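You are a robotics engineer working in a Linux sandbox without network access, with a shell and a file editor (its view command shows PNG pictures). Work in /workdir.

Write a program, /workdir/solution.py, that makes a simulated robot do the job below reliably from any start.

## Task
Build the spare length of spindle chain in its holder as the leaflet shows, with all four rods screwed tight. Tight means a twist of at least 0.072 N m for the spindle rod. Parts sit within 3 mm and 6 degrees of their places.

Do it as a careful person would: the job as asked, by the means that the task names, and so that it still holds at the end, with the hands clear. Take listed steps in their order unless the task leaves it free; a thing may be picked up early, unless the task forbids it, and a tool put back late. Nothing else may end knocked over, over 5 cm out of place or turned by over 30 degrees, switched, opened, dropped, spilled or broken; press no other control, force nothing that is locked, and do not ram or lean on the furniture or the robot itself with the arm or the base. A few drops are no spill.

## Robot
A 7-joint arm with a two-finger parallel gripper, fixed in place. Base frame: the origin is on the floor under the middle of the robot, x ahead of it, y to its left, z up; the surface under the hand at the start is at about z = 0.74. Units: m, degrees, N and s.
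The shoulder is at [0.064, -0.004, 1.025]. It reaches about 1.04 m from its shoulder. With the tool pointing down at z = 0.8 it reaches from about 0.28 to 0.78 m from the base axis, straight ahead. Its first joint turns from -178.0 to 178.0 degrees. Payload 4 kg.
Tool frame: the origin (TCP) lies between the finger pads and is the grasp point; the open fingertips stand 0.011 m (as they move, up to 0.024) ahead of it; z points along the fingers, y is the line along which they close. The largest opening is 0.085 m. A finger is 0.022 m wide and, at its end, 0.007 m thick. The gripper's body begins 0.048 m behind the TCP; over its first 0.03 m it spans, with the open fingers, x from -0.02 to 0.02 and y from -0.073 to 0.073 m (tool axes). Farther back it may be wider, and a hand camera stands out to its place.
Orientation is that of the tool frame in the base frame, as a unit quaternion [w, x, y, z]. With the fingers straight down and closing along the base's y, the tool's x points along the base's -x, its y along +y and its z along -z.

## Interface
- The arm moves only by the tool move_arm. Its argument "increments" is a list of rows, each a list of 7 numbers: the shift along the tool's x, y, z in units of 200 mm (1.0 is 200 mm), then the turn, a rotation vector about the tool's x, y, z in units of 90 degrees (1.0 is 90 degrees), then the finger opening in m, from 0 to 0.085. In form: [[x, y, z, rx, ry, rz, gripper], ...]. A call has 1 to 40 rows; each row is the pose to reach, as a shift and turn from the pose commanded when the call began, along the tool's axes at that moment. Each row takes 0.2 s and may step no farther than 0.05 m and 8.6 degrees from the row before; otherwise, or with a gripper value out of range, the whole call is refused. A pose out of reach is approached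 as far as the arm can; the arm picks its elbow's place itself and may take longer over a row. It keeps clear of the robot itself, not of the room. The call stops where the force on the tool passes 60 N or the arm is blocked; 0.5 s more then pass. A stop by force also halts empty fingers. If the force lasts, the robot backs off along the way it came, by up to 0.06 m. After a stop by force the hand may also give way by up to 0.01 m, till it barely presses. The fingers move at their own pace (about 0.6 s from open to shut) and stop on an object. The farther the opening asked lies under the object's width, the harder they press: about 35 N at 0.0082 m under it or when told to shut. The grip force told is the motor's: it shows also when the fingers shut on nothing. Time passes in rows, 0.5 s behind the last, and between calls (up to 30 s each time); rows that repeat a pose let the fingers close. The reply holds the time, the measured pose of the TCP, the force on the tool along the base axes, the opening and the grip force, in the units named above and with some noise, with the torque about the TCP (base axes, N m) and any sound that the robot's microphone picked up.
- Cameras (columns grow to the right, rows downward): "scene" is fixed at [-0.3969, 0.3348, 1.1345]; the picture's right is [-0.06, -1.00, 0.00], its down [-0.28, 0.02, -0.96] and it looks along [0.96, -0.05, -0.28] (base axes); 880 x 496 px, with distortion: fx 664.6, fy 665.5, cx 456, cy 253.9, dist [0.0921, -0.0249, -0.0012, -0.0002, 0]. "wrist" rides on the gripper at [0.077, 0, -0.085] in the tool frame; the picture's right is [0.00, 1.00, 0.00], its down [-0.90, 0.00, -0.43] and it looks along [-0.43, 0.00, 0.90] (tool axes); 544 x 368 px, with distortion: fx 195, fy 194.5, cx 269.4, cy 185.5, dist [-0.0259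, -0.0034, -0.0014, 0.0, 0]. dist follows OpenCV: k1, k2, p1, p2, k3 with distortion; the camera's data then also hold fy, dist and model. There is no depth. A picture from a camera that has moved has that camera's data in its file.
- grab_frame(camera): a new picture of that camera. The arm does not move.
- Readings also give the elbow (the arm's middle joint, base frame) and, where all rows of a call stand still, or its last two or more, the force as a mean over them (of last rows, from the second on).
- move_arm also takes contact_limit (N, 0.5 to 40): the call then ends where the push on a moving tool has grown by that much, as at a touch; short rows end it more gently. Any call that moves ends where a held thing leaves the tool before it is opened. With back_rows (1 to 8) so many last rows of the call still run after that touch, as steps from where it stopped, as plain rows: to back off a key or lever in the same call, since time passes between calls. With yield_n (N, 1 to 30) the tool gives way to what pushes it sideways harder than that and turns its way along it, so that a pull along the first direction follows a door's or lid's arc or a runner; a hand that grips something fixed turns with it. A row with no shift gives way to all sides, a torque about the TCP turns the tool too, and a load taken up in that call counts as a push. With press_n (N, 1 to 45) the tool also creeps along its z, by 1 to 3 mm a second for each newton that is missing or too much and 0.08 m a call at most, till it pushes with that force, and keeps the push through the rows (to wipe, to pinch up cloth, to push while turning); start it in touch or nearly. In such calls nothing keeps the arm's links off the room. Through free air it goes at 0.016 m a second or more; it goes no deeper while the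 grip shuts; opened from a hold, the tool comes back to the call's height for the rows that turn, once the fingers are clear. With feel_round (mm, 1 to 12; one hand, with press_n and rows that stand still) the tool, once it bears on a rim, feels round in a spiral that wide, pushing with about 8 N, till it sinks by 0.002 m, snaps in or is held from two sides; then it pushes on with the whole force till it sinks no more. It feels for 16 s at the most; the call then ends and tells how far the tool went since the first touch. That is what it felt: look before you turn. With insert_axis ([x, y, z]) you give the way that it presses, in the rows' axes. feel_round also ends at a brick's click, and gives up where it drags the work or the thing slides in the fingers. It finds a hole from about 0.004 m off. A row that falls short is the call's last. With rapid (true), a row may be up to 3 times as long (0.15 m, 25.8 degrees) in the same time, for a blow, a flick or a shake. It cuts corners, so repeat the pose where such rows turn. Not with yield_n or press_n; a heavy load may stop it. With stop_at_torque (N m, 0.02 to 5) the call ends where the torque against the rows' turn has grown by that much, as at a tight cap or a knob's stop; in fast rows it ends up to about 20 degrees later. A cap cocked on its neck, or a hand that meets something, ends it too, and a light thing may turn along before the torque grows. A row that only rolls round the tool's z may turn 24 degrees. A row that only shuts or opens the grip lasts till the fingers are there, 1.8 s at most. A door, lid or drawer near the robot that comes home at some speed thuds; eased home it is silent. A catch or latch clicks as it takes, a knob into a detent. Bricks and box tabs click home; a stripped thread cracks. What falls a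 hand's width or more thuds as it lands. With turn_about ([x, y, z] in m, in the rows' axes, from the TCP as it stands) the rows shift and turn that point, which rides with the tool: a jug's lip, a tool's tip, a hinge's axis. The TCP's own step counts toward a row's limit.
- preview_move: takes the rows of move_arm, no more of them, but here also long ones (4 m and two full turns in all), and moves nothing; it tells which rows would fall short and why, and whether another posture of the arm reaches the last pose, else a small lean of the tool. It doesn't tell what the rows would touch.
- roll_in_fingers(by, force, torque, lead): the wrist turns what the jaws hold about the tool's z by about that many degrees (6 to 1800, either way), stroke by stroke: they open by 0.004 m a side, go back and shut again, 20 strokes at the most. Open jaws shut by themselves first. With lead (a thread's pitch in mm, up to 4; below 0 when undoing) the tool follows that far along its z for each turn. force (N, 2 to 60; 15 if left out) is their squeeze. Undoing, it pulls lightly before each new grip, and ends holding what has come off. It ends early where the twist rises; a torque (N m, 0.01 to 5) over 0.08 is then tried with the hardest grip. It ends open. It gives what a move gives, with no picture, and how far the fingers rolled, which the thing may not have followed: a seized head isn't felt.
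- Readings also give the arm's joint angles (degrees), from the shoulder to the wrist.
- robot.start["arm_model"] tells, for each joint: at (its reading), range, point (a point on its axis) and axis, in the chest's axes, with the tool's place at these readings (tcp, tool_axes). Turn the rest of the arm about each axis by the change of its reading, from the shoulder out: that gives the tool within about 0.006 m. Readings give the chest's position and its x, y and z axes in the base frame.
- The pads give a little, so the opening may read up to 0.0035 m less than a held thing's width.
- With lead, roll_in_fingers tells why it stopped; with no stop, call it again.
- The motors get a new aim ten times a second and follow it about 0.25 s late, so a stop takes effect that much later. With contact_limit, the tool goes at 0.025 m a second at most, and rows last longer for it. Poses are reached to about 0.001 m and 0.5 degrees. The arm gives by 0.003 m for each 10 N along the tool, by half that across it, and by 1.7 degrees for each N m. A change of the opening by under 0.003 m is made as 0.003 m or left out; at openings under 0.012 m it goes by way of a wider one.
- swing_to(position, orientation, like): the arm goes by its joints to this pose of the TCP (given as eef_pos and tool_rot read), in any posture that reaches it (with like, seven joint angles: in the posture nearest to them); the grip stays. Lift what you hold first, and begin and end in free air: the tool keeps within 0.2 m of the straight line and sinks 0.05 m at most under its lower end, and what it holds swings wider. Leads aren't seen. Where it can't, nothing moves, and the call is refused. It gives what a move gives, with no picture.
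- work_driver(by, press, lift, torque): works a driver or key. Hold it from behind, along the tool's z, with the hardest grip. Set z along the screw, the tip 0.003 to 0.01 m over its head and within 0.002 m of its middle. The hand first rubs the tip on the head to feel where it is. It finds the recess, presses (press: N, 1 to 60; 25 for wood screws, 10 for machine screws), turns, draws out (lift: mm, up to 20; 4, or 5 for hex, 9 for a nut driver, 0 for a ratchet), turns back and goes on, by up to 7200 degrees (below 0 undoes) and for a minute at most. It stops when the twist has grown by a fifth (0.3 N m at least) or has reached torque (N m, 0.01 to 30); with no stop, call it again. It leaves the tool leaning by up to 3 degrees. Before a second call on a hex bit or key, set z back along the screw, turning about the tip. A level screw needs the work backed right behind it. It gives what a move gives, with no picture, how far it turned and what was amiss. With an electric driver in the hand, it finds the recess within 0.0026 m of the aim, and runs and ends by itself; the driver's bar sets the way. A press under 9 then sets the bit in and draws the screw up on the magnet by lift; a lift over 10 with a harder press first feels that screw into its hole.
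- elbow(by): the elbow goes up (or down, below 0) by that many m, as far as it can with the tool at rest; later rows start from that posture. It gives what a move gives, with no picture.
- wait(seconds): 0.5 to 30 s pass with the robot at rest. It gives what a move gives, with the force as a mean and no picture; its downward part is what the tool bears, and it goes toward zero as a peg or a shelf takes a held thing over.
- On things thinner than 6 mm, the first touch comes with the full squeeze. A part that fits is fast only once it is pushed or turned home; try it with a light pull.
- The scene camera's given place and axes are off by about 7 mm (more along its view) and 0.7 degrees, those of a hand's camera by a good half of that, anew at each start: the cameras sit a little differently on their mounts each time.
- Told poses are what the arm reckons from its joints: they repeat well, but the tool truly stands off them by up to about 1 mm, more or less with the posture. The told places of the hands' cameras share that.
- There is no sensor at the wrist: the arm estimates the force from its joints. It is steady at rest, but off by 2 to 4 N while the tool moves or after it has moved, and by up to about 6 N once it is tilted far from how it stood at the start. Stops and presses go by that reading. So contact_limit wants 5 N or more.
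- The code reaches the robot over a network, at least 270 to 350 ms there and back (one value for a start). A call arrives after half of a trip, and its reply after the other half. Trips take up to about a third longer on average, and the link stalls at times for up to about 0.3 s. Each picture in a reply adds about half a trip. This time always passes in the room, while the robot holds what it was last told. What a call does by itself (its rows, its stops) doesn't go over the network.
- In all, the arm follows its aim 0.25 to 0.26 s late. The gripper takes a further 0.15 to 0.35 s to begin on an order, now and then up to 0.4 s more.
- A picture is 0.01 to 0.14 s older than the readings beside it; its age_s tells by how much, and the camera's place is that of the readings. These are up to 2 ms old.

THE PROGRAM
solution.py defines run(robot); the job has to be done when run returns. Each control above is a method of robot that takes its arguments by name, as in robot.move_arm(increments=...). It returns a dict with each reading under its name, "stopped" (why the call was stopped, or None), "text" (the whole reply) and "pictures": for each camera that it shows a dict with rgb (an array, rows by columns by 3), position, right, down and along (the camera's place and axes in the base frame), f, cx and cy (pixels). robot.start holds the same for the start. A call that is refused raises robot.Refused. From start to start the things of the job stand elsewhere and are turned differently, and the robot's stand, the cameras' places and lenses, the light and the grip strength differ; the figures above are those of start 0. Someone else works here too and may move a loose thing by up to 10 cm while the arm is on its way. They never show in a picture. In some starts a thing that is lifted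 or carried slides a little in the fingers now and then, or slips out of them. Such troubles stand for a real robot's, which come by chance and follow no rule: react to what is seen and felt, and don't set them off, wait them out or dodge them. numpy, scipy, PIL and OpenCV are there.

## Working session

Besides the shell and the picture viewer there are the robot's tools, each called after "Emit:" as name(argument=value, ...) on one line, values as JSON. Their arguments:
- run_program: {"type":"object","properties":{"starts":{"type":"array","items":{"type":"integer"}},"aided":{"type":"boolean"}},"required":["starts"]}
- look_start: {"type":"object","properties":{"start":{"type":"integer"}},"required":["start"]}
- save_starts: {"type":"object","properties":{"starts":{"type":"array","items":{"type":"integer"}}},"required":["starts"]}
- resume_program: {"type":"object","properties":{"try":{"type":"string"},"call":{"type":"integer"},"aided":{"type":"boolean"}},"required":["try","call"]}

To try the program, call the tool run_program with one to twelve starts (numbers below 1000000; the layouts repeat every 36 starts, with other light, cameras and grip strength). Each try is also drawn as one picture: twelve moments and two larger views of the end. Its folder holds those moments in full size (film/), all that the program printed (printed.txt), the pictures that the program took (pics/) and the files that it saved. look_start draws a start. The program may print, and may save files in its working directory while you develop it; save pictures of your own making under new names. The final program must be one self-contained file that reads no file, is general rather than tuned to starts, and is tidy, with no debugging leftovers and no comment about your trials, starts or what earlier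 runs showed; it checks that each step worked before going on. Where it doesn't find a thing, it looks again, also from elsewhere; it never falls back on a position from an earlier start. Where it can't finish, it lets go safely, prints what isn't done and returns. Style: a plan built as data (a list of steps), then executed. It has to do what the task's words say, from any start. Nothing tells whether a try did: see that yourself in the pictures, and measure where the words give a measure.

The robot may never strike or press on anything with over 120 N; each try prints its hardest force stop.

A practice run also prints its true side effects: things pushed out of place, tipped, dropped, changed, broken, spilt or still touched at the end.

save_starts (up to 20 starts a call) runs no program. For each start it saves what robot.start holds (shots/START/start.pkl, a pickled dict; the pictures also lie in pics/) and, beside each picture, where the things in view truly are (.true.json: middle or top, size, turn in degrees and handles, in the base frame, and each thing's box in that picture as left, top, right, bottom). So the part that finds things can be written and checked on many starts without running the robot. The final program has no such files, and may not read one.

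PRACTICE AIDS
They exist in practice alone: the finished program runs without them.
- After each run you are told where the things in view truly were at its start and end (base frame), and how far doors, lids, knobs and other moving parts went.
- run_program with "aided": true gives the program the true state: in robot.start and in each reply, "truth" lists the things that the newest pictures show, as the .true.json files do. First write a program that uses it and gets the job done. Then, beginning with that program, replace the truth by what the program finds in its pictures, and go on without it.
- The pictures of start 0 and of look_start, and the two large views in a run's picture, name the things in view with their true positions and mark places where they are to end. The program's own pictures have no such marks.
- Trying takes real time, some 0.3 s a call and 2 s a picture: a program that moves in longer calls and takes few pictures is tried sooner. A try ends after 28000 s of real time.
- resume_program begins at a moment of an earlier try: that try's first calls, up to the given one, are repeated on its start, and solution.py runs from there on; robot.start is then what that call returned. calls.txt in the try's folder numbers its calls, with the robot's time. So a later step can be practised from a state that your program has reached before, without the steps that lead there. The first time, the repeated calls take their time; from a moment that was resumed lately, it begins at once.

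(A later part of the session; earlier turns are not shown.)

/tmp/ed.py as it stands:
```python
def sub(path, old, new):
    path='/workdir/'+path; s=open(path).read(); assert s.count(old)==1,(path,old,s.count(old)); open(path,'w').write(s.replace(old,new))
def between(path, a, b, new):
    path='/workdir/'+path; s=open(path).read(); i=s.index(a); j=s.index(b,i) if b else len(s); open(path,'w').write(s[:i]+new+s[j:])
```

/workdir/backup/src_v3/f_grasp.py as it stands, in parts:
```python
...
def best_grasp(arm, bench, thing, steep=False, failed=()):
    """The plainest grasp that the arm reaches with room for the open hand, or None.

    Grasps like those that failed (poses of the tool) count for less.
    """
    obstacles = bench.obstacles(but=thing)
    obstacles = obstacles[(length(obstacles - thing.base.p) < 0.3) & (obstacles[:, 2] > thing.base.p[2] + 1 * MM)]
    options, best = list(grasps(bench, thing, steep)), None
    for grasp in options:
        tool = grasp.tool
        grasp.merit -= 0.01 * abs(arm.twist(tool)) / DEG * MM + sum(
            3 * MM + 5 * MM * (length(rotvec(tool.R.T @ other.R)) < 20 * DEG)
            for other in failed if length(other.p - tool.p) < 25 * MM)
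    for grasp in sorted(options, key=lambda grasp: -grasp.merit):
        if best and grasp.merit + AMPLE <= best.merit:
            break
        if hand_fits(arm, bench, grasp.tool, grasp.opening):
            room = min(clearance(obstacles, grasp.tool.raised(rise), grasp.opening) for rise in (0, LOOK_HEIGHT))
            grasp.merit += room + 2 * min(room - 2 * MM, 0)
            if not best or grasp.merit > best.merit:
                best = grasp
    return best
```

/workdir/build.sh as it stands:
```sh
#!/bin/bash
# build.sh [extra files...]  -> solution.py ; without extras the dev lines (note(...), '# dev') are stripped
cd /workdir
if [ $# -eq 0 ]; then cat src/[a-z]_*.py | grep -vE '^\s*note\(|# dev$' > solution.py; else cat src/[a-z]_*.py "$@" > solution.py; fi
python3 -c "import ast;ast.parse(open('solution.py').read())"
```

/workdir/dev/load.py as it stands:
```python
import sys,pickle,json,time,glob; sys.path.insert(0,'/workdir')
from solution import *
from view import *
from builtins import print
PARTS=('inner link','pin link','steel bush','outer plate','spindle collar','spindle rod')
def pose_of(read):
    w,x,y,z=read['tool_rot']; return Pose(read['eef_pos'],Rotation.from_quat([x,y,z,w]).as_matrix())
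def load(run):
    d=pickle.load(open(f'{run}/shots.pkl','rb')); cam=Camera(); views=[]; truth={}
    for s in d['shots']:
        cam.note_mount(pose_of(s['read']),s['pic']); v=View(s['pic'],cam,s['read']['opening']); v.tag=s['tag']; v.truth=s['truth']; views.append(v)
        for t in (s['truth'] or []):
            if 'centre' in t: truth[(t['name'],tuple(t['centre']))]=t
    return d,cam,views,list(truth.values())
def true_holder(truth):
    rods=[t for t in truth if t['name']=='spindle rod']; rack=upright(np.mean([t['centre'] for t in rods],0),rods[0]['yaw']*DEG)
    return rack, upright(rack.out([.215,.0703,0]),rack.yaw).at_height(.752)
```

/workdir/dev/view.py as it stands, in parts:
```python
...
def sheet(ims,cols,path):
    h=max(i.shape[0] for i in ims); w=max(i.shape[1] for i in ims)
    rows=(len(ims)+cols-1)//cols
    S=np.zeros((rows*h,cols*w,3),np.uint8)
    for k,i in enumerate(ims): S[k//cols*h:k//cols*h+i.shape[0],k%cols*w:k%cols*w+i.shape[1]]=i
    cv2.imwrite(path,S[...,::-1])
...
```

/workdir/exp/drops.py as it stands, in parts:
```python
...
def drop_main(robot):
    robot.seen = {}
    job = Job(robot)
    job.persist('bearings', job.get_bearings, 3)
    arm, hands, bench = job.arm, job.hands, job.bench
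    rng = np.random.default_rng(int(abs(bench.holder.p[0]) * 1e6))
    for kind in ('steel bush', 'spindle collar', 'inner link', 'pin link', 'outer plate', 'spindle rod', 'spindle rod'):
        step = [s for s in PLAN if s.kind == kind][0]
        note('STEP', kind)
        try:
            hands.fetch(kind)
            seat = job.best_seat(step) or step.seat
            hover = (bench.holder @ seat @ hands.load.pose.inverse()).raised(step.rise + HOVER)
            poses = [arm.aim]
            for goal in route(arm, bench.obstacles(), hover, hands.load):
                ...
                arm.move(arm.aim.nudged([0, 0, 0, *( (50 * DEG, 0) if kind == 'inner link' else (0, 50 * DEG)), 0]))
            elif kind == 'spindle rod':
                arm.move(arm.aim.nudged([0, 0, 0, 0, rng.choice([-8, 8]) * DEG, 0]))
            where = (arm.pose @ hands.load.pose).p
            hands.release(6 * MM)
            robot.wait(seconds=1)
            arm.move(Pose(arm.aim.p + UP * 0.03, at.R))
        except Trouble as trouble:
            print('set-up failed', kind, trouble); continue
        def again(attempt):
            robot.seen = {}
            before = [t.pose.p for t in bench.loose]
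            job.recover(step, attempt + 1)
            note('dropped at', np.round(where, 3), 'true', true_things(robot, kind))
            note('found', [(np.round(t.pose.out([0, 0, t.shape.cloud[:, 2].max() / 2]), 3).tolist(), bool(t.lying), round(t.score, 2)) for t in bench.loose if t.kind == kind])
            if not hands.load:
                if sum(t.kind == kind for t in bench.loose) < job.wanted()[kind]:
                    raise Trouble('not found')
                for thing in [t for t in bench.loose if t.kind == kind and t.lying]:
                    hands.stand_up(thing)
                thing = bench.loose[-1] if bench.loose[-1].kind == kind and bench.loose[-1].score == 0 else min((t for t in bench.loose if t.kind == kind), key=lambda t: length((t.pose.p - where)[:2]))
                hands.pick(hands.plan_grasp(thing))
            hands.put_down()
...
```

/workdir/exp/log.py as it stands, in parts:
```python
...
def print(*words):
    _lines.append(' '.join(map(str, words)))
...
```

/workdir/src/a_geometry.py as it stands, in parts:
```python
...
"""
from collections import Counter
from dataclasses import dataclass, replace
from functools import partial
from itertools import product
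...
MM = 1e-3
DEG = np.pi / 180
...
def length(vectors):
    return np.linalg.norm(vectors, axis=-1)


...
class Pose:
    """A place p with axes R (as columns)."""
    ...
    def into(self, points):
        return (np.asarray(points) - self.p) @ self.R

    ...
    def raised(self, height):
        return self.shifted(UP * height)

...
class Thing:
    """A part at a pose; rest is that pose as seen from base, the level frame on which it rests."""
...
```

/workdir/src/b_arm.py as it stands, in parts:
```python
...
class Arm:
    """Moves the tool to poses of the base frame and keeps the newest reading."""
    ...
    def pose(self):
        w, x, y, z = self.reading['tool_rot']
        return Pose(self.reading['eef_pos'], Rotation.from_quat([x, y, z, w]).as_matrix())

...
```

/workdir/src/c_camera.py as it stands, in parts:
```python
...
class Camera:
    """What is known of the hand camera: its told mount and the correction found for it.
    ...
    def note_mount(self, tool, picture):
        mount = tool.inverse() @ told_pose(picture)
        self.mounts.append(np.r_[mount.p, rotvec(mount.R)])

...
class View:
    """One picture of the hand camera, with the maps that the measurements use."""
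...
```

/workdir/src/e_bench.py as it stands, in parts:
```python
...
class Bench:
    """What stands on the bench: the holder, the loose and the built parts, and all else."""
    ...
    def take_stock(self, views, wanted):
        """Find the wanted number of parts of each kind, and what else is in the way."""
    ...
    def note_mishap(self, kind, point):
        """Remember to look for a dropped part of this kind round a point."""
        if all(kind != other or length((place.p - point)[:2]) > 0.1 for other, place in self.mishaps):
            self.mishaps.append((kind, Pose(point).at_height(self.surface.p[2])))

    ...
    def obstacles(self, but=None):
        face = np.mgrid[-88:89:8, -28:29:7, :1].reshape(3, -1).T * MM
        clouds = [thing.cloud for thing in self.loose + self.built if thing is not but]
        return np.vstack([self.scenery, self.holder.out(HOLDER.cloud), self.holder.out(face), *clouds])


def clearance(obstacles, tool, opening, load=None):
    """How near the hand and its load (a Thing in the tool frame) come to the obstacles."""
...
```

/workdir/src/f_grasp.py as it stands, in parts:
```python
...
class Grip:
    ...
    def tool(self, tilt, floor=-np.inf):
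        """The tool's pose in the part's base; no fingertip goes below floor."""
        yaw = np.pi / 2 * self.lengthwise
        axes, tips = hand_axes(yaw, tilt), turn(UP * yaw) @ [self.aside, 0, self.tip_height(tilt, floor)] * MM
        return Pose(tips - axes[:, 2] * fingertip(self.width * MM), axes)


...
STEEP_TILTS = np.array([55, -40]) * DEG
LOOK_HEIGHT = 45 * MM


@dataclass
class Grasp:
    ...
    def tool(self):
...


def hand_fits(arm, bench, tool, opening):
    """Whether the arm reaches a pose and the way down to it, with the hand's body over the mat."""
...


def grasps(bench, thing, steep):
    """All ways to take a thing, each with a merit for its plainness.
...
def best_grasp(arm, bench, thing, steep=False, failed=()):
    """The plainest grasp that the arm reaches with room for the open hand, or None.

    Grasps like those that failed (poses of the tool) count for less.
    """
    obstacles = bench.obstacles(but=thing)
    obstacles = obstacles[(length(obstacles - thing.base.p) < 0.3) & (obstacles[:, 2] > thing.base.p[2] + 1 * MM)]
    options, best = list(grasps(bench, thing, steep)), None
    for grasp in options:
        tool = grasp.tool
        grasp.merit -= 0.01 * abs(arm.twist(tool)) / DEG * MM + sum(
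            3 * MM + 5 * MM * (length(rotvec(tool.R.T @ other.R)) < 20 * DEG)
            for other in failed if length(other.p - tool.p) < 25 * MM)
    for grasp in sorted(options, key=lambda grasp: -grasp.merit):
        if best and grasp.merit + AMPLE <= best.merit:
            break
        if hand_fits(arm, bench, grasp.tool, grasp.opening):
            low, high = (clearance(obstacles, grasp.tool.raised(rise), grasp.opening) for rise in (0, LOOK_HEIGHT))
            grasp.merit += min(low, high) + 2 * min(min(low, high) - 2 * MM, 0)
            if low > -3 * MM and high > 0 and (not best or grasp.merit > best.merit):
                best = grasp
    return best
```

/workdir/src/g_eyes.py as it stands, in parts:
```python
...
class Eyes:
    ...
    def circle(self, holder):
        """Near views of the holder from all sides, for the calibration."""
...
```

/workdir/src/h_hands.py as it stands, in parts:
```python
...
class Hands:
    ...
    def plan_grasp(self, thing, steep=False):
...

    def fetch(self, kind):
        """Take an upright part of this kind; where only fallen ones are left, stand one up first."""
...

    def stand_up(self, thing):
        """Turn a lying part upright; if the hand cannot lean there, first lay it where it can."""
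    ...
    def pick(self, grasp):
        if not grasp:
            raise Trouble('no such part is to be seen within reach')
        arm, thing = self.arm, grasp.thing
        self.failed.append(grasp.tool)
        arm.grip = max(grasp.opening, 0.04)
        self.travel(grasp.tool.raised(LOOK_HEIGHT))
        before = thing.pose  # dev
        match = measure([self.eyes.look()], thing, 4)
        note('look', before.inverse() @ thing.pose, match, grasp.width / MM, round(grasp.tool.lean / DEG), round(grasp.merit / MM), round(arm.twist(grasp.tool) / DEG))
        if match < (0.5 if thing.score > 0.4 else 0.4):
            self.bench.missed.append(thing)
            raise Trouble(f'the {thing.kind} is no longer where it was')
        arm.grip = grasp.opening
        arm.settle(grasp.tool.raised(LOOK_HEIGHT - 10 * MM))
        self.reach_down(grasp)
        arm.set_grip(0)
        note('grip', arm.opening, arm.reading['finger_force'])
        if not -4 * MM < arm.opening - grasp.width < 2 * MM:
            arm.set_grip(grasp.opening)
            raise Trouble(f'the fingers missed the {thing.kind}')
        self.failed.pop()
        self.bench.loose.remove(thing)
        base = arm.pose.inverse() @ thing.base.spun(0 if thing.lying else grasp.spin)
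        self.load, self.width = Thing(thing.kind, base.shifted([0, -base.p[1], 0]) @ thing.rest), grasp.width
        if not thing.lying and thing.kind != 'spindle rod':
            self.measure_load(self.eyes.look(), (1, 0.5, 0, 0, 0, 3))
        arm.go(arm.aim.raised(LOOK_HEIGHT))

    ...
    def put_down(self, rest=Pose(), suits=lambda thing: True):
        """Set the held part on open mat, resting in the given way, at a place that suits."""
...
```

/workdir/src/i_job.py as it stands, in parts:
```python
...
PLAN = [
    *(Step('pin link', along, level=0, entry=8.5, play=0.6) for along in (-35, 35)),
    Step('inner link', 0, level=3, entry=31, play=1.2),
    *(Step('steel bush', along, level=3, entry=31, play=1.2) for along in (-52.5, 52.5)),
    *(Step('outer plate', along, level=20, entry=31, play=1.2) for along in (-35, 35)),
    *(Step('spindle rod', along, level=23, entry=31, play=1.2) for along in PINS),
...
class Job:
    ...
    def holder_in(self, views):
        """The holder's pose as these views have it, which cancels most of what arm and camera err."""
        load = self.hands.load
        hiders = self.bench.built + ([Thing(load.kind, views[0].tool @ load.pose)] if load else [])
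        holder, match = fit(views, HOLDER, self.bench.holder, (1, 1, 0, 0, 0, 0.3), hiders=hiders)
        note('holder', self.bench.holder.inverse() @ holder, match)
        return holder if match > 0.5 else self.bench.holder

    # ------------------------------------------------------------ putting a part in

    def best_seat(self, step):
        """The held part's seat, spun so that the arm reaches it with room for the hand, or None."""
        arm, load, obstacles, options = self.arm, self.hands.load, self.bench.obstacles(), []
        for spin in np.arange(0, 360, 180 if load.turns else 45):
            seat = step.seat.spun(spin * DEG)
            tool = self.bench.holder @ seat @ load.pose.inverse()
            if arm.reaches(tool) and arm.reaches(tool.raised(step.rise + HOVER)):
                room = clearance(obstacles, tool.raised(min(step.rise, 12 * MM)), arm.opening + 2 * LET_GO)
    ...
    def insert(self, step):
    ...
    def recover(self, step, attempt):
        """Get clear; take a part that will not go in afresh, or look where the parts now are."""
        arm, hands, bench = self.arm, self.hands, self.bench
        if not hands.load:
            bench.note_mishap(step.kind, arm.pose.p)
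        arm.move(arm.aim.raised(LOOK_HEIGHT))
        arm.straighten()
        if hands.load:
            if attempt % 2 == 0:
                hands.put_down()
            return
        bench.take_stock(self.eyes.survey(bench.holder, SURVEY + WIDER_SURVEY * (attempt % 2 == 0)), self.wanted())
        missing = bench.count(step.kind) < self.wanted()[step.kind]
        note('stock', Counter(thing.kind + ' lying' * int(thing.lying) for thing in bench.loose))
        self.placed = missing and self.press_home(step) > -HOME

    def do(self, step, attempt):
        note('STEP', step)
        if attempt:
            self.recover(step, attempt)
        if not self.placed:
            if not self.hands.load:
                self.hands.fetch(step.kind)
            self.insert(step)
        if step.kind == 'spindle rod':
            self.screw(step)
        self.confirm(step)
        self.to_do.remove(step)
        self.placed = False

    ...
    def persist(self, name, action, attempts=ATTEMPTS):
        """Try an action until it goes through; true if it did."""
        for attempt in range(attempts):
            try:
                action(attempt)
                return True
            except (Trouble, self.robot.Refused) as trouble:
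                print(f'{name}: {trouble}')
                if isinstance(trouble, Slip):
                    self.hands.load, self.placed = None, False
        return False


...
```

```bash
cd /workdir/dev; grep -A3 "STEP spindle collar" runs/016_start2/log.txt | cut -c1-160; cat > t_tmp.py <<'E'
from t_rod import *
WANT=Counter(s.kind for s in PLAN)
r='runs/016_start2'
d=pickle.load(open(r+'/shots.pkl','rb')); c,p,R=pickle.load(open(r+'/cal.pkl','rb')); cam=Camera(); cam.correction=c; h=Pose(p,R)
for s in d['shots']: cam.note_mount(pose_of(s['read']),s['pic'])
first=[s for s in d['shots'] if s['tag']=='']; views=[View(s['pic'],cam,s['read']['opening']) for s in first]
b=Bench(h,views[1:9]); b.take_stock(views,WANT)
class R: start=d['start']
arm=Arm(R)
b.loose=[t for t in b.loose if t.kind=='spindle collar']; b.built=[Thing(s.kind,h@s.seat) for s in PLAN[:11]]
for t in b.loose:
    ob=b.obstacles(but=t); ob=ob[(ob[:,2]>t.pose.p[2]+MM)&(length(ob-t.pose.p)<.3)]
    res=[]
    for g in grasps(b,t,False):
        if hand_fits(arm,b,g.tool,g.opening):
            lo,hi=(clearance(ob,g.tool.raised(z),g.opening) for z in (0,LOOK_HEIGHT)); res.append((round(min(lo,hi)/MM,1),round(lo/MM,1),round(hi/MM,1),round(g.tool.lean/DEG),round(g.spin/DEG)))
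    print(np.round(t.pose.p,3),np.round(h.into(t.pose.p),3),t.score,len(res),sorted(res)[-4:])
im=np.zeros((600,800,3),np.uint8)
P=b.obstacles(); P=P[np.argsort(P[:,2])]; L=b.surface.into(P)
for x,y,z in L: cv2.circle(im,(int(400+x*800),int(300-y*800)),1,[int(c) for c in cv2.applyColorMap(np.uint8([[min(255,40+z*1500)]]),cv2.COLORMAP_JET)[0,0][::-1]],-1)
sheet([im],1,'pics/a.png')
E
python3 t_tmp.py
```

```text
[ 0.676 -0.288  0.74 ] [ 0.259  0.19  -0.012] 0.9645237303697146 790 [(12.0, 12.0, 12.0, 32, 300), (12.0, 12.0, 12.0, 32, 300), (12.0, 12.0, 12.0, 32, 300), (12.0, 12.0, 12.0, 32, 300)]
[ 0.35  -0.371  0.74 ] [ 0.341 -0.135 -0.012] 0.9204957301800069 920 [(12.0, 12.0, 12.0, 32, 255), (12.0, 12.0, 12.0, 32, 255), (12.0, 12.0, 12.0, 32, 255), (12.0, 12.0, 12.0, 32, 255)]
[ 0.347 -0.21   0.74 ] [ 0.18  -0.138 -0.012] 0.9170049177733627 650 [(12.0, 12.0, 12.0, 32, 225), (12.0, 12.0, 12.0, 32, 225), (12.0, 12.0, 12.0, 32, 240), (12.0, 12.0, 12.0, 32, 240)]
[ 0.444 -0.015  0.74 ] [-0.015 -0.041 -0.012] 0.8729904844779469 728 [(np.float64(-4.2), np.float64(-4.2), np.float64(-1.0), 0, 345), (np.float64(-4.2), np.float64(-4.2), np.float64(-1.0), 0, 345), (np.float64(-4.1), np.float64(-4.1), np.float64(-4.1), 25, 60), (np.float64(-4.1), np.float64(-4.1), np.float64(-4.1), 25, 60)]grep: runs/016_start2/log.txt: No such file or directory
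```

```bash
cd /workdir/dev; grep -n -A4 "STEP spindle collar" runs/016_start2/printed.txt | cut -c1-160 | head -30; cat >> t_tmp.py <<'E'
t=b.loose[-1]
print(np.round(h.into(b.scenery[length((b.scenery-t.pose.p)[:,:2])<.05])/MM))
b.scenery=b.scenery[:0]
ob=b.obstacles(but=t); ob=ob[(ob[:,2]>t.pose.p[2]+MM)&(length(ob-t.pose.p)<.3)]
res=[]
for g in grasps(b,t,False):
    if hand_fits(arm,b,g.tool,g.opening):
        lo,hi=(float(clearance(ob,g.tool.raised(z),g.opening)) for z in (0,LOOK_HEIGHT)); res.append((round(min(lo,hi)/MM,1),round(lo/MM,1),round(hi/MM,1),round(g.tool.lean/DEG),round(g.spin/DEG)))
print(sorted(res)[-6:])
E
python3 t_tmp.py | tail -40
```

```text
140: 349 STEP spindle collar at -52.5 mm
141-  351 look [-0.5 -0.0 0.0|0.0 0.0 0.0] 0.9844 Grip(width=20, height=8, lengthwise=False, aside=0.0) 0 12
142-  354 grip 0.0202 38
143-  354 held0 [-0.0 0.0 0.1|0.0 -0.1 -0.2]
144-  355 load [-0.4 0.3 0.0|0.0 0.0 0.0] 0.8544
--
150: 367 STEP spindle collar at -17.5 mm
151-  369 look [-1.0 -0.4 0.0|0.0 0.0 0.0] 0.9731 Grip(width=20, height=8, lengthwise=False, aside=0.0) 0 12
152-  373 grip 0.0194 38.3
153-  373 held0 [-0.0 0.0 -0.4|0.1 -0.1 0.0]
154-  374 load [-0.5 0.2 0.0|0.0 -0.0 -0.0] 0.8876
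--
160: 386 STEP spindle collar at +17.5 mm
161-  388 look [-0.7 0.3 0.0|0.0 0.0 0.0] 0.971 Grip(width=20, height=8, lengthwise=False, aside=0.0) 0 12
162-  394 grip 0.0187 38
163-  394 held0 [0.6 0.0 -0.4|0.0 -0.1 -0.2]
164-  395 load [-1.0 0.2 -0.0|0.0 0.0 -0.0] 0.9356
--
170: 406 STEP spindle collar at +52.5 mm
171-  408 look [0.9 0.3 0.0|0.0 0.0 0.0] 0.9493 Grip(width=20, height=14, lengthwise=False, aside=0.0) 20 -5
172-  414 grip 0.0187 37.8
173-  414 held0 [0.5 0.0 -0.2|0.2 0.2 -0.0]
174-  415 load [-1.3 0.2 0.0|0.0 -0.0 0.0] 0.7397
[ 0.676 -0.288  0.74 ] [ 0.259  0.19  -0.012] 0.9645237303697146 790 [(12.0, 12.0, 12.0, 32, 300), (12.0, 12.0, 12.0, 32, 300), (12.0, 12.0, 12.0, 32, 300), (12.0, 12.0, 12.0, 32, 300)]
[ 0.35  -0.371  0.74 ] [ 0.341 -0.135 -0.012] 0.9204957301800069 920 [(12.0, 12.0, 12.0, 32, 255), (12.0, 12.0, 12.0, 32, 255), (12.0, 12.0, 12.0, 32, 255), (12.0, 12.0, 12.0, 32, 255)]
[ 0.347 -0.21   0.74 ] [ 0.18  -0.138 -0.012] 0.9170049177733627 650 [(12.0, 12.0, 12.0, 32, 225), (12.0, 12.0, 12.0, 32, 225), (12.0, 12.0, 12.0, 32, 240), (12.0, 12.0, 12.0, 32, 240)]
[ 0.444 -0.015  0.74 ] [-0.015 -0.041 -0.012] 0.8729904844779469 728 [(np.float64(-4.2), np.float64(-4.2), np.float64(-1.0), 0, 345), (np.float64(-4.2), np.float64(-4.2), np.float64(-1.0), 0, 345), (np.float64(-4.1), np.float64(-4.1), np.float64(-4.1), 25, 60), (np.float64(-4.1), np.float64(-4.1), np.float64(-4.1), 25, 60)]
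[]
[(-4.8, -4.8, -4.8, 25, 60), (-4.2, -4.2, -4.1, 25, 60), (-4.2, -4.2, -1.0, 0, 345), (-4.2, -4.2, -1.0, 0, 345), (-4.1, -4.1, -4.1, 25, 60), (-4.1, -4.1, -4.1, 25, 60)]
```

View /workdir/dev/pics/a.png

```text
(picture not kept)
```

```bash
cd /workdir; python3 - <<'E'
import sys; sys.path.insert(0,'/tmp')
from ed import *
between('src/f_grasp.py',"            low, high = (clearance","    return best","""            room = min(clearance(obstacles, grasp.tool.raised(rise), grasp.opening) for rise in (0, LOOK_HEIGHT))
            grasp.merit += room + 2 * min(room - 2 * MM, 0)
            if room > (-6 if thing.score > SURE else -2) * MM and (not best or grasp.merit > best.merit):
                best = grasp
""")
sub('src/f_grasp.py',"    Grasps like those that failed (poses of the tool) count for less.\n","    Grasps like those that failed (poses of the tool) count for less.  The hand is slimmer than\n    its boxes, so a small overlap is allowed as a last resort.\n")
sub('src/f_grasp.py',"LOOK_HEIGHT = 45 * MM\n","LOOK_HEIGHT = 45 * MM\nSURE = 0.4      # the score from which a find is hardly ever mistaken\n")
sub('src/h_hands.py',"thing.score > 0.4 else","thing.score > SURE else")
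sub('src/i_job.py',"""    # ------------------------------------------------------------ putting a part in
""","""    def make_room(self):
        \"\"\"Move to open mat any collar that the hand could hardly get at once the rods stand.\"\"\"
        bench, hands = self.bench, self.hands
        later = copy(bench)
        later.built = [Thing(step.kind, bench.holder @ step.seat) for step in PLAN]
        for thing in [thing for thing in bench.loose if thing.kind == 'spindle collar']:
            now, then = (best_grasp(self.arm, each, thing) for each in (bench, later))
            if now and (not then or then.merit < min(0, now.merit - 2 * MM)):
                hands.pick(now)
                hands.put_down(thing.rest)

    # ------------------------------------------------------------ putting a part in
""")
sub('src/i_job.py',"""            if not self.hands.load:
                self.hands.fetch(step.kind)
""","""            if not self.hands.load:
                if step.kind == 'spindle rod' and attempt < 2:
                    self.make_room()
                self.hands.fetch(step.kind)
""")
sub('src/i_job.py',"            if attempt % 2 == 0:\n                hands.put_down()","            if attempt % 2 == 0 or hands.load.kind != step.kind:\n                hands.put_down()")
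sub('src/i_job.py',"""                if isinstance(trouble, Slip):
""","""                if isinstance(trouble, Slip) and self.hands and self.hands.load:
                    self.bench.note_mishap(self.hands.load.kind, self.arm.pose.p)
""")
sub('src/a_geometry.py',"from collections import Counter\n","from collections import Counter\nfrom copy import copy\n")
E
./build.sh exp/log.py; cd dev; (python3 t_drop.py 020_start7 > /tmp/a.txt 2>&1 & python3 t_drop.py 020_start11 > /tmp/b.txt 2>&1; wait); cat /tmp/a.txt /tmp/b.txt | cut -c1-170
```

```text
020_start7 64 spindle collar 8 4s [([0.558, 0.366, 0.749], 90)]
    0.88 [0.557 0.367 0.75 ] tilt 90 lift 0.0 err 1.5
    0.67 [0.557 0.367 0.75 ] tilt 90 lift 0.6 err 2.0
020_start7 125 inner link 8 10s []
    0.76 [0.227 0.445 0.748] tilt 0 lift 0.0 err 0.9
    0.58 [0.227 0.445 0.749] tilt 1 lift 0.9 err 1.4
    0.46 [0.226 0.445 0.747] tilt 90 lift 0.0 err 1.9
    0.41 [0.227 0.445 0.748] tilt 84 lift 1.6 err 0.7
020_start7 174 pin link 8 12s [([0.436, 0.347, 0.757], 81)]
    0.45 [0.326 0.342 0.77 ] tilt 4 lift 15.2 err 100.4
    0.37 [0.435 0.348 0.752] tilt 95 lift 7.5 err 5.2
    0.33 [0.433 0.35  0.745] tilt 100 lift 0.0 err 13.0
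    0.30 [0.432 0.346 0.75 ] tilt 101 lift 5.4 err 8.2
    0.29 [0.427 0.354 0.755] tilt 0 lift 0.0 err 11.6
020_start7 255 outer plate 8 4s [([0.399, 0.502, 0.741], 0), ([0.377, 0.561, 0.754], 0)]
    0.59 [0.326 0.341 0.756] tilt 10 lift 15.2 err 177.2
    0.57 [0.399 0.503 0.741] tilt 0 lift 0.0 err 1.0
020_start7 301 spindle rod 8 31s [([0.514, 0.332, 0.746], 91)]
    0.76 [0.514 0.332 0.746] tilt 92 lift 0.0 err 0.4
    0.55 [0.514 0.332 0.745] tilt 91 lift -0.2 err 0.8
    0.47 [0.515 0.333 0.746] tilt 92 lift 0.0 err 1.6
    0.33 [0.515 0.334 0.747] tilt 88 lift 2.1 err 2.2
020_start7 362 spindle rod 8 25s [([0.514, 0.332, 0.746], 91)]
    0.78 [0.514 0.332 0.746] tilt 92 lift 0.0 err 0.4
    0.57 [0.514 0.332 0.745] tilt 91 lift -0.0 err 0.5
    0.48 [0.515 0.333 0.746] tilt 92 lift 0.0 err 2.1
020_start11 63 steel bush 8 3s [([0.305, 0.386, 0.746], 90)]
    0.32 [0.305 0.385 0.747] tilt 90 lift 0.0 err 1.4
    0.20 [0.303 0.385 0.748] tilt 112 lift 1.3 err 3.1
020_start11 117 steel bush 8 4s [([0.305, 0.386, 0.746], 90)]
    0.31 [0.305 0.385 0.747] tilt 90 lift 0.0 err 1.7
    0.19 [0.303 0.385 0.749] tilt 114 lift 1.9 err 3.2
    0.16 [0.116 0.281 0.757] tilt 72 lift 10.2 err 206.8
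020_start11 210 pin link 8 12s [([0.316, 0.442, 0.747], 90)]
    0.53 [0.317 0.443 0.746] tilt 100 lift 0.0 err 1.7
    0.42 [0.317 0.442 0.748] tilt 91 lift 2.4 err 1.1
    0.35 [0.316 0.44  0.746] tilt 100 lift 0.0 err 2.4
020_start11 291 outer plate 8 4s [([0.36, 0.434, 0.749], 19), ([0.38, 0.488, 0.754], 0)]
    0.51 [0.349 0.246 0.742] tilt 0 lift 0.0 err 188.7
    0.30 [0.357 0.432 0.742] tilt 0 lift 0.0 err 7.4
020_start11 334 spindle rod 8 24s [([0.512, 0.253, 0.754], 84)]
    0.62 [0.513 0.251 0.754] tilt 84 lift 9.5 err 2.0
    0.51 [0.513 0.251 0.747] tilt 92 lift 0.0 err 7.7
    0.37 [0.509 0.257 0.747] tilt 92 lift 0.0 err 9.2
020_start11 393 spindle rod 8 18s [([0.512, 0.253, 0.754], 84)]
    0.64 [0.513 0.251 0.754] tilt 84 lift 9.0 err 1.9
    0.46 [0.513 0.251 0.747] tilt 92 lift 0.0 err 7.7
    0.37 [0.509 0.257 0.747] tilt 92 lift 0.0 err 9.1
```

```bash
cd /workdir; python3 - <<'E'
import sys; sys.path.insert(0,'/tmp')
from ed import *
sub('exp/drops.py',"            print('set-up failed', kind, trouble); continue","            print('set-up failed', kind, trouble); hands.load = None; job.persist('look', lambda a: job.recover(step, 1), 1); continue")
between('exp/drops.py',"                for thing in [t for t in bench.loose","            hands.put_down()","""                thing = None
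                for thing in [t for t in bench.loose if t.kind == kind and t.lying]:
                    thing = hands.stand_up(thing)
                thing = thing or min((t for t in bench.loose if t.kind == kind), key=lambda t: length((t.pose.p - where)[:2]))
                hands.pick(hands.plan_grasp(thing))
""")
sub('exp/drops.py',"'spindle rod', 'spindle rod'):","'spindle rod'):")
E
./build.sh exp/log.py exp/drops.py
```

```text
(no output)
```

Emit:
run_program(starts=[3607,3646,3685], aided=true)

```text
start 3607: the program ran to its end; ended at 1514 s after 677 calls; force stops 0; side effects: none; picture: runs/021_start3607/film.png
truly, at the start (base frame, m): inner link middle [0.284, 0.451, 0.748], turned 114.0 degrees; pin link middle [0.424, 0.327, 0.755], turned -11.0 degrees; steel bush middle [0.146, 0.468, 0.748], turned -162.0 degrees; outer plate middle [0.351, 0.536, 0.754], turned -44.0 degrees; pin link middle [0.372, 0.208, 0.755], turned 58.0 degrees; steel bush middle [0.346, 0.638, 0.748], turned 81.0 degrees; outer plate middle [0.377, 0.561, 0.754], turned -40.0 degrees; spindle collar middle [0.533, 0.436, 0.751], turned -30.0 degrees; spindle collar middle [0.654, 0.083, 0.751], turned 58.0 degrees; spindle collar middle [0.202, 0.351, 0.751], turned -111.0 degrees; spindle collar middle [0.517, 0.019, 0.751], turned -45.0 degrees; spindle rod middle [0.585, 0.341, 0.811], turned 135.0 degrees; spindle rod middle [0.619, 0.307, 0.811], turned 135.0 degrees; spindle rod middle [0.653, 0.273, 0.811], turned 135.0 degrees; spindle rod middle [0.687, 0.239, 0.811], turned 135.0 degrees
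truly, at the end (base frame, m): inner link middle [0.281, 0.409, 0.748], turned 59.0 degrees; pin link middle [0.428, 0.323, 0.755], turned 11.0 degrees; steel bush middle [0.146, 0.468, 0.748], turned -162.0 degrees; outer plate middle [0.364, 0.506, 0.749], turned -44.0 degrees; pin link middle [0.427, 0.239, 0.755], turned 45.0 degrees; steel bush middle [0.326, 0.341, 0.748], turned 23.0 degrees; outer plate middle [0.378, 0.558, 0.754], turned -32.0 degrees; spindle collar middle [0.519, 0.465, 0.751], turned -23.0 degrees; spindle collar middle [0.654, 0.083, 0.751], turned 58.0 degrees; spindle collar middle [0.202, 0.351, 0.751], turned -111.0 degrees; spindle collar middle [0.517, 0.019, 0.751], turned -45.0 degrees; spindle rod middle [0.484, 0.545, 0.807], turned 156.0 degrees; spindle rod middle [0.619, 0.307, 0.811], turned 135.0 degrees; spindle rod middle [0.653, 0.273, 0.811], turned 135.0 degrees; spindle rod middle [0.687, 0.239, 0.811], turned 135.0 degrees; leaflet middle [0.702, 0.546, 0.873], turned -50.0 degrees
truly, parts that move: brown mailer left inner wall turns from 90 (shut) to 0 (open) degrees: 0 at the start, 0 to 0 on the way, 0 at the end
inner link RECOVERED
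pin link: not found
pin link: the fingers missed the pin link
pin link: the pin link is no longer where it was
pin link LOST
outer plate: not found
outer plate: no such part is to be seen within reach
outer plate: no such part is to be seen within reach
outer plate LOST
spindle rod: the fingers missed the spindle rod
spindle rod: the fingers missed the spindle rod
spindle rod RECOVERED

start 3646: the program ran to its end; ended at 1109 s after 499 calls; force stops 0; side effects: none; picture: runs/021_start3646/film.png
truly, at the start (base frame, m): inner link middle [0.204, 0.434, 0.748], turned 160.0 degrees; pin link middle [0.48, 0.104, 0.755], turned 58.0 degrees; steel bush middle [0.529, 0.314, 0.748], turned -39.0 degrees; outer plate middle [0.391, 0.437, 0.754], turned -43.0 degrees; pin link middle [0.348, 0.17, 0.755], turned -99.0 degrees; steel bush middle [0.352, 0.482, 0.748], turned 109.0 degrees; outer plate middle [0.416, 0.458, 0.754], turned -45.0 degrees; spindle collar middle [0.562, 0.414, 0.751], turned 69.0 degrees; spindle collar middle [0.379, 0.085, 0.751], turned 100.0 degrees; spindle collar middle [0.412, 0.163, 0.751], turned 49.0 degrees; spindle collar middle [0.678, 0.294, 0.751], turned -105.0 degrees; spindle rod middle [0.621, 0.235, 0.811], turned 135.0 degrees; spindle rod middle [0.655, 0.201, 0.811], turned 135.0 degrees; spindle rod middle [0.689, 0.167, 0.811], turned 135.0 degrees; spindle rod middle [0.723, 0.133, 0.811], turned 135.0 degrees
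truly, at the end (base frame, m): 
truly, parts that move: brown mailer left inner wall turns from 90 (shut) to 0 (open) degrees: 0 at the start, 0 to 0 on the way, 0 at the end
steel bush: no such part is to be seen within reach
steel bush: the fingers missed the steel bush
steel bush: the steel bush is no longer where it was
steel bush LOST
spindle collar RECOVERED
inner link RECOVERED
pin link RECOVERED
outer plate: not found
outer plate: not found
outer plate: not found
outer plate LOST
set-up failed spindle rod the part slipped out of the fingers

start 3685: the program ran to its end; ended at 1201 s after 538 calls; force stops 1, the hardest at 60 N; side effects: none; picture: runs/021_start3685/film.png
truly, at the start (base frame, m): inner link middle [0.382, 0.306, 0.748], turned 41.0 degrees; pin link middle [0.523, 0.4, 0.755], turned -122.0 degrees; steel bush middle [0.595, 0.223, 0.748], turned 4.0 degrees; outer plate middle [0.423, 0.462, 0.754], turned -45.0 degrees; pin link middle [0.476, 0.215, 0.755], turned 35.0 degrees; steel bush middle [0.504, 0.266, 0.748], turned 173.0 degrees; outer plate middle [0.445, 0.487, 0.754], turned -50.0 degrees; spindle collar middle [0.541, 0.224, 0.751], turned -16.0 degrees; spindle collar middle [0.618, 0.1, 0.751], turned 176.0 degrees; spindle collar middle [0.351, 0.36, 0.751], turned 7.0 degrees; spindle collar middle [0.543, -0.025, 0.751], turned -116.0 degrees; spindle rod middle [0.656, 0.27, 0.811], turned 135.0 degrees; spindle rod middle [0.69, 0.236, 0.811], turned 135.0 degrees; spindle rod middle [0.724, 0.202, 0.811], turned 135.0 degrees; spindle rod middle [0.758, 0.168, 0.811], turned 135.0 degrees; leaflet middle [0.662, 0.56, 0.873], turned -53.0 degrees
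truly, at the end (base frame, m): inner link middle [0.419, 0.269, 0.748], turned 31.0 degrees; pin link middle [0.523, 0.4, 0.755], turned -122.0 degrees; steel bush middle [0.589, 0.159, 0.748], turned -15.0 degrees; outer plate middle [0.44, 0.442, 0.749], turned -52.0 degrees; pin link middle [0.517, 0.231, 0.745], turned 41.0 degrees; steel bush middle [0.504, 0.266, 0.748], turned 173.0 degrees; outer plate middle [0.445, 0.487, 0.754], turned -50.0 degrees; spindle collar middle [0.6, 0.382, 0.751], turned -107.0 degrees; spindle collar middle [0.618, 0.1, 0.751], turned 176.0 degrees; spindle collar middle [0.351, 0.36, 0.751], turned 7.0 degrees; spindle collar middle [0.543, -0.025, 0.751], turned -116.0 degrees; spindle rod middle [0.419, 0.18, 0.806], turned -80.0 degrees; spindle rod middle [0.69, 0.236, 0.811], turned 135.0 degrees; spindle rod middle [0.724, 0.202, 0.811], turned 135.0 degrees; spindle rod middle [0.758, 0.168, 0.811], turned 135.0 degrees
truly, parts that move: brown mailer left inner wall turns from 90 (shut) to 0 (open) degrees: 0 at the start, 0 to 0 on the way, 0 at the end
spindle collar RECOVERED
inner link RECOVERED
pin link: the fingers met something beside the pin link
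pin link: the fingers met something beside the pin link
pin link: the fingers met something beside the pin link
pin link LOST
outer plate: the outer plate is no longer where it was
outer plate: the fingers missed the outer plate
outer plate: not found
outer plate LOST
spindle rod: the fingers missed the spindle rod
spindle rod RECOVERED
```

```bash
cd /workdir; grep -v "^   [0-9]* load\|stock" runs/021_start3607/log.txt | cut -c1-260 | sed 's/np.float64//g' | sed -n '14,200p'
```

```text
   122 found [([0.145, 0.469, 0.749], False, (0.61)), ([0.338, 0.589, 0.747], True, (0.55))]
   124 look [0.2 0.0 -0.5|-0.0 2.9 0.0] 0.6934 13 40 8 86
   129 reach True [1.2 -0.6 0.9|0.1 0.0 0.2] 0.2338
   131 grip 0.012 33.4
   135 put [0.31125083 0.35406689 0.7646824 ] [0.9 -0.3 -0.1|0.3 0.2 -0.1] 50 -100
   140 look [-0.0 -0.2 0.0|0.0 0.0 0.0] 1 13 0 12 -7
   145 reach False [-0.7 -0.0 -0.1|-0.1 -0.1 0.1] 0.3052
   146 grip 0.012 32.9
   150 put [0.32489178 0.3398663  0.77109991] [0.0 0.3 0.3|-0.0 -0.0 -0.0] 0 -7
steel bush RECOVERED
 153 STEP spindle collar
   155 look [0.0 -0.5 0.0|0.0 0.0 0.0] 0.9343 20 0 12 2
   160 reach False [-0.4 0.1 -0.4|0.3 -0.0 0.1] 0.6139
   161 grip 0.0196 32.6
   186 dropped at [0.493 0.458 0.955] true [([0.537, 0.367, 0.749], 18.0, 90), ([0.654, 0.083, 0.751], 58.0, 0), ([0.202, 0.351, 0.751], -111.0, 0), ([0.517, 0.019, 0.751], -45.0, 0)]
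   186 found [([0.536, 0.368, 0.75], True, (0.98)), ([0.201, 0.351, 0.751], False, (0.94)), ([0.653, 0.084, 0.751], False, (0.92)), ([0.516, 0.02, 0.751], False, (0.89))]
   189 look [0.1 0.0 -0.0|0.0 -0.3 -0.0] 1 20 32 -8 -112
   194 reach True [-0.5 0.2 1.6|-0.1 -0.1 -0.2] 0.5206
   196 grip 0.0188 33.1
   200 put [0.51726311 0.45233321 0.76669975] [-0.3 0.3 -0.0|-0.3 -0.1 -0.1] 32 45
   206 look [0.0 0.0 -1.2|0.0 -0.4 -0.0] 1 20 40 11 -135
   208 reach True [1.1 -0.3 1.4|-0.1 -0.0 0.2] 0.4702
   210 grip 0.0188 33.3
   213 put [0.50154926 0.46495403 0.76661247] [-2.5 -0.2 1.0|0.2 0.1 0.1] 50 -47
   218 look [-0.4 1.2 0.0|0.0 0.0 0.0] 0.9781 20 0 12 -1
   220 reach False [0.2 0.2 -0.1|0.0 0.0 -0.0] 0.6139
   221 grip 0.0188 33
   225 put [0.5174928  0.46459781 0.77270027] [0.6 0.1 0.1|0.0 0.0 0.0] 0 0
spindle collar RECOVERED
 228 STEP inner link
   230 look [-0.7 -0.1 0.0|0.0 0.0 -0.2] 0.8467 14 0 11 50
   235 reach False [0.6 0.0 0.3|-0.3 -0.1 -0.1] 0.349
   236 grip 0.0136 33.3
   262 dropped at [0.282 0.435 0.826] true [([0.246, 0.41, 0.748], 145.0, 0)]
   262 found [([0.244, 0.411, 0.749], False, (0.86))]
   264 look [0.3 0.0 0.0|0.0 0.0 0.5] 0.8362 14 0 11 79
   266 reach False [-0.6 -0.2 0.5|-0.3 -0.0 0.2] 0.349
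   267 grip 0.014 32.8
   271 put [0.28043674 0.40881741 0.76629616] [0.6 -0.2 -0.1|0.1 0.1 -0.2] 0 -3
inner link RECOVERED
 274 STEP pin link
   276 look [-0.0 -0.0 0.0|0.0 0.0 0.4] 0.9573 41 0 11 -66
   281 reach False [0.0 0.6 0.6|-0.3 -0.0 0.3] 1.599
   282 grip 0.0408 33
   312 press [-0.2 -0.3 7.4|-0.1 -0.3 -0.0] False 0.028
   313 dropped at [0.415 0.304 0.818] true [([0.427, 0.342, 0.754], -13.0, 57), ([0.431, 0.312, 0.752], 79.0, 99)]
   313 found [([0.43, 0.314, 0.745], True, (0.47))]
pin link: not found
   361 dropped at [0.415 0.304 0.818] true [([0.427, 0.342, 0.754], -13.0, 57), ([0.431, 0.312, 0.752], 79.0, 99)]
   361 found [([0.43, 0.314, 0.745], True, (0.44)), ([0.704, -0.044, 0.756], False, (0.33))]
   363 look [-2.5 -0.7 -3.9|0.0 3.8 -0.7] 0.5382 41 18 -13 -46
   367 reach True [-1.2 -0.0 2.6|0.1 -0.0 0.2] 1.521
   369 grip 0.0168 33.3
pin link: the fingers missed the pin link
   388 dropped at [0.415 0.304 0.818] true [([0.426, 0.333, 0.752], -2.0, 69), ([0.436, 0.286, 0.745], -77.0, 99)]
   388 found [([0.436, 0.286, 0.745], True, (0.67)), ([0.425, 0.334, 0.753], True, (0.43))]
   390 look [0.6 -0.2 -1.2|-0.0 -0.6 0.1] 0.6045 41 20 -27 -24
   395 reach True [0.5 0.7 2.2|0.0 -0.0 -0.1] 0.8448
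   397 grip 0.0408 32.5
   400 put [0.36413971 0.26647432 0.7649006 ] [0.1 0.0 0.2|0.0 0.1 0.2] 20 4
   405 look [0.6 -0.0 -0.2|-0.0 -0.4 0.1] 0.5976 41 40 7 3
   410 reach True [2.0 0.6 1.6|0.1 0.1 -0.0] 1.225
   412 grip 0.0408 33.2
   415 put [0.44193271 0.2234445  0.76719208] [-1.5 0.6 1.3|0.2 -0.0 0.3] 60 105
   421 look [-4.0 -0.6 -3.4|-0.0 9.6 -1.6] 0.3247 41 4 -7 -126
pin link: the pin link is no longer where it was
pin link LOST
 421 STEP outer plate
   423 look [0.0 -0.4 0.0|0.0 0.0 -0.1] 0.8097 49 0 12 -16
   428 reach False [-0.6 -0.8 0.1|0.4 0.0 0.1] 2.018
   429 grip 0.0492 32.6
   457 press [0.1 0.2 7.4|0.2 -0.1 0.1] False 0.0076
   458 dropped at [0.365 0.505 0.798] true [([0.364, 0.506, 0.749], -44.0, 18), ([0.378, 0.558, 0.754], -32.0, 0)]
   458 found [([0.377, 0.558, 0.755], False, (0.7))]
outer plate: not found
   506 dropped at [0.365 0.505 0.798] true [([0.364, 0.506, 0.749], -44.0, 18), ([0.378, 0.558, 0.754], -32.0, 0)]
   506 found [([0.377, 0.559, 0.755], False, (0.7)), ([0.362, 0.511, 0.742], False, (0.25))]
outer plate: no such part is to be seen within reach
   523 dropped at [0.365 0.505 0.798] true [([0.364, 0.506, 0.749], -44.0, 18), ([0.378, 0.558, 0.754], -32.0, 0)]
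   523 found [([0.377, 0.558, 0.755], False, (0.71)), ([0.365, 0.511, 0.742], False, (0.33))]
outer plate: no such part is to be seen within reach
outer plate LOST
 523 STEP spindle rod
   525 look [-0.2 -0.3 0.0|0.0 0.0 0.0] 0.9899 6 0 12 -3
   527 reach False [0.4 -0.1 0.6|0.1 0.0 -0.0] 0
   528 grip 0.0068 32.7
   551 dropped at [0.567 0.366 0.799] true [([0.519, 0.32, 0.746], -42.0, 91), ([0.619, 0.307, 0.811], 135.0, 0), ([0.653, 0.273, 0.811], 135.0, 0), ([0.687, 0.239, 0.811], 135.0, 0)]
   551 found [([0.652, 0.274, 0.812], False, (0.98)), ([0.686, 0.24, 0.812], False, (0.97)), ([0.618, 0.308, 0.812], False, (0.95)), ([0.518, 0.321, 0.746], True, (0.72))]
   553 look [-0.2 0.0 1.5|-0.0 0.5 -0.0] 0.5129 14 0 5 13
   557 reach True [0.5 -0.3 2.1|0.0 -0.1 0.1] 0.349
   559 grip 0 23.6
spindle rod: the fingers missed the spindle rod
   608 dropped at [0.567 0.366 0.799] true [([0.519, 0.32, 0.746], -42.0, 91), ([0.619, 0.307, 0.811], 135.0, 0), ([0.653, 0.273, 0.811], 135.0, 0), ([0.687, 0.239, 0.811], 135.0, 0)]
   608 found [([0.652, 0.274, 0.812], False, (0.98)), ([0.686, 0.24, 0.812], False, (0.97)), ([0.618, 0.308, 0.812], False, (0.96)), ([0.518, 0.32, 0.746], True, (0.73))]
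   610 look [1.4 0.1 3.7|-0.0 -0.5 0.0] 0.5442 14 20 0 12
   615 reach True [0.3 0.1 1.4|-0.1 0.1 -0.1] 0.328
   617 grip 0 26
spindle rod: the fingers missed the spindle rod
   636 dropped at [0.567 0.366 0.799] true [([0.519, 0.32, 0.746], -42.0, 91), ([0.619, 0.307, 0.811], 135.0, 0), ([0.653, 0.273, 0.811], 135.0, 0), ([0.687, 0.239, 0.811], 135.0, 0)]
   636 found [([0.652, 0.274, 0.812], False, (0.98)), ([0.686, 0.24, 0.812], False, (0.97)), ([0.618, 0.307, 0.812], False, (0.96)), ([0.518, 0.32, 0.746], True, (0.73))]
   638 look [-0.5 0.0 0.6|-0.0 0.4 -0.0] 0.7543 10 0 -3 12
   640 reach True [0.2 0.1 1.7|0.1 0.0 -0.1] 0.1742
   642 grip 0.0068 32.4
   645 put [0.48344818 0.50423263 0.76520092] [-0.1 0.6 0.4|0.1 0.2 0.1] 0 40
   650 look [-0.7 0.0 0.0|0.0 -0.2 0.0] 0.6078 10 55 10 39
   655 reach True [-0.8 0.2 0.7|0.2 -0.3 -0.1] 0.09991
   657 grip 0.0112 32.6
   660 put [0.49576393 0.5315425  0.83744941] [-0.8 -0.3 0.2|0.3 -0.4 -0.1] 37 -96
   665 look [1.4 -1.3 0.0|0.0 0.0 0.0] 0.9706 6 0 12 -7
   670 reach False [0.4 -0.1 0.6|0.0 -0.4 0.1] 0
   671 grip 0.0068 32.7
   674 put [0.48367313 0.54435765 0.86670004] [1.0 -0.1 0.2|0.1 0.3 -0.0] 0 -7
spindle rod RECOVERED
```

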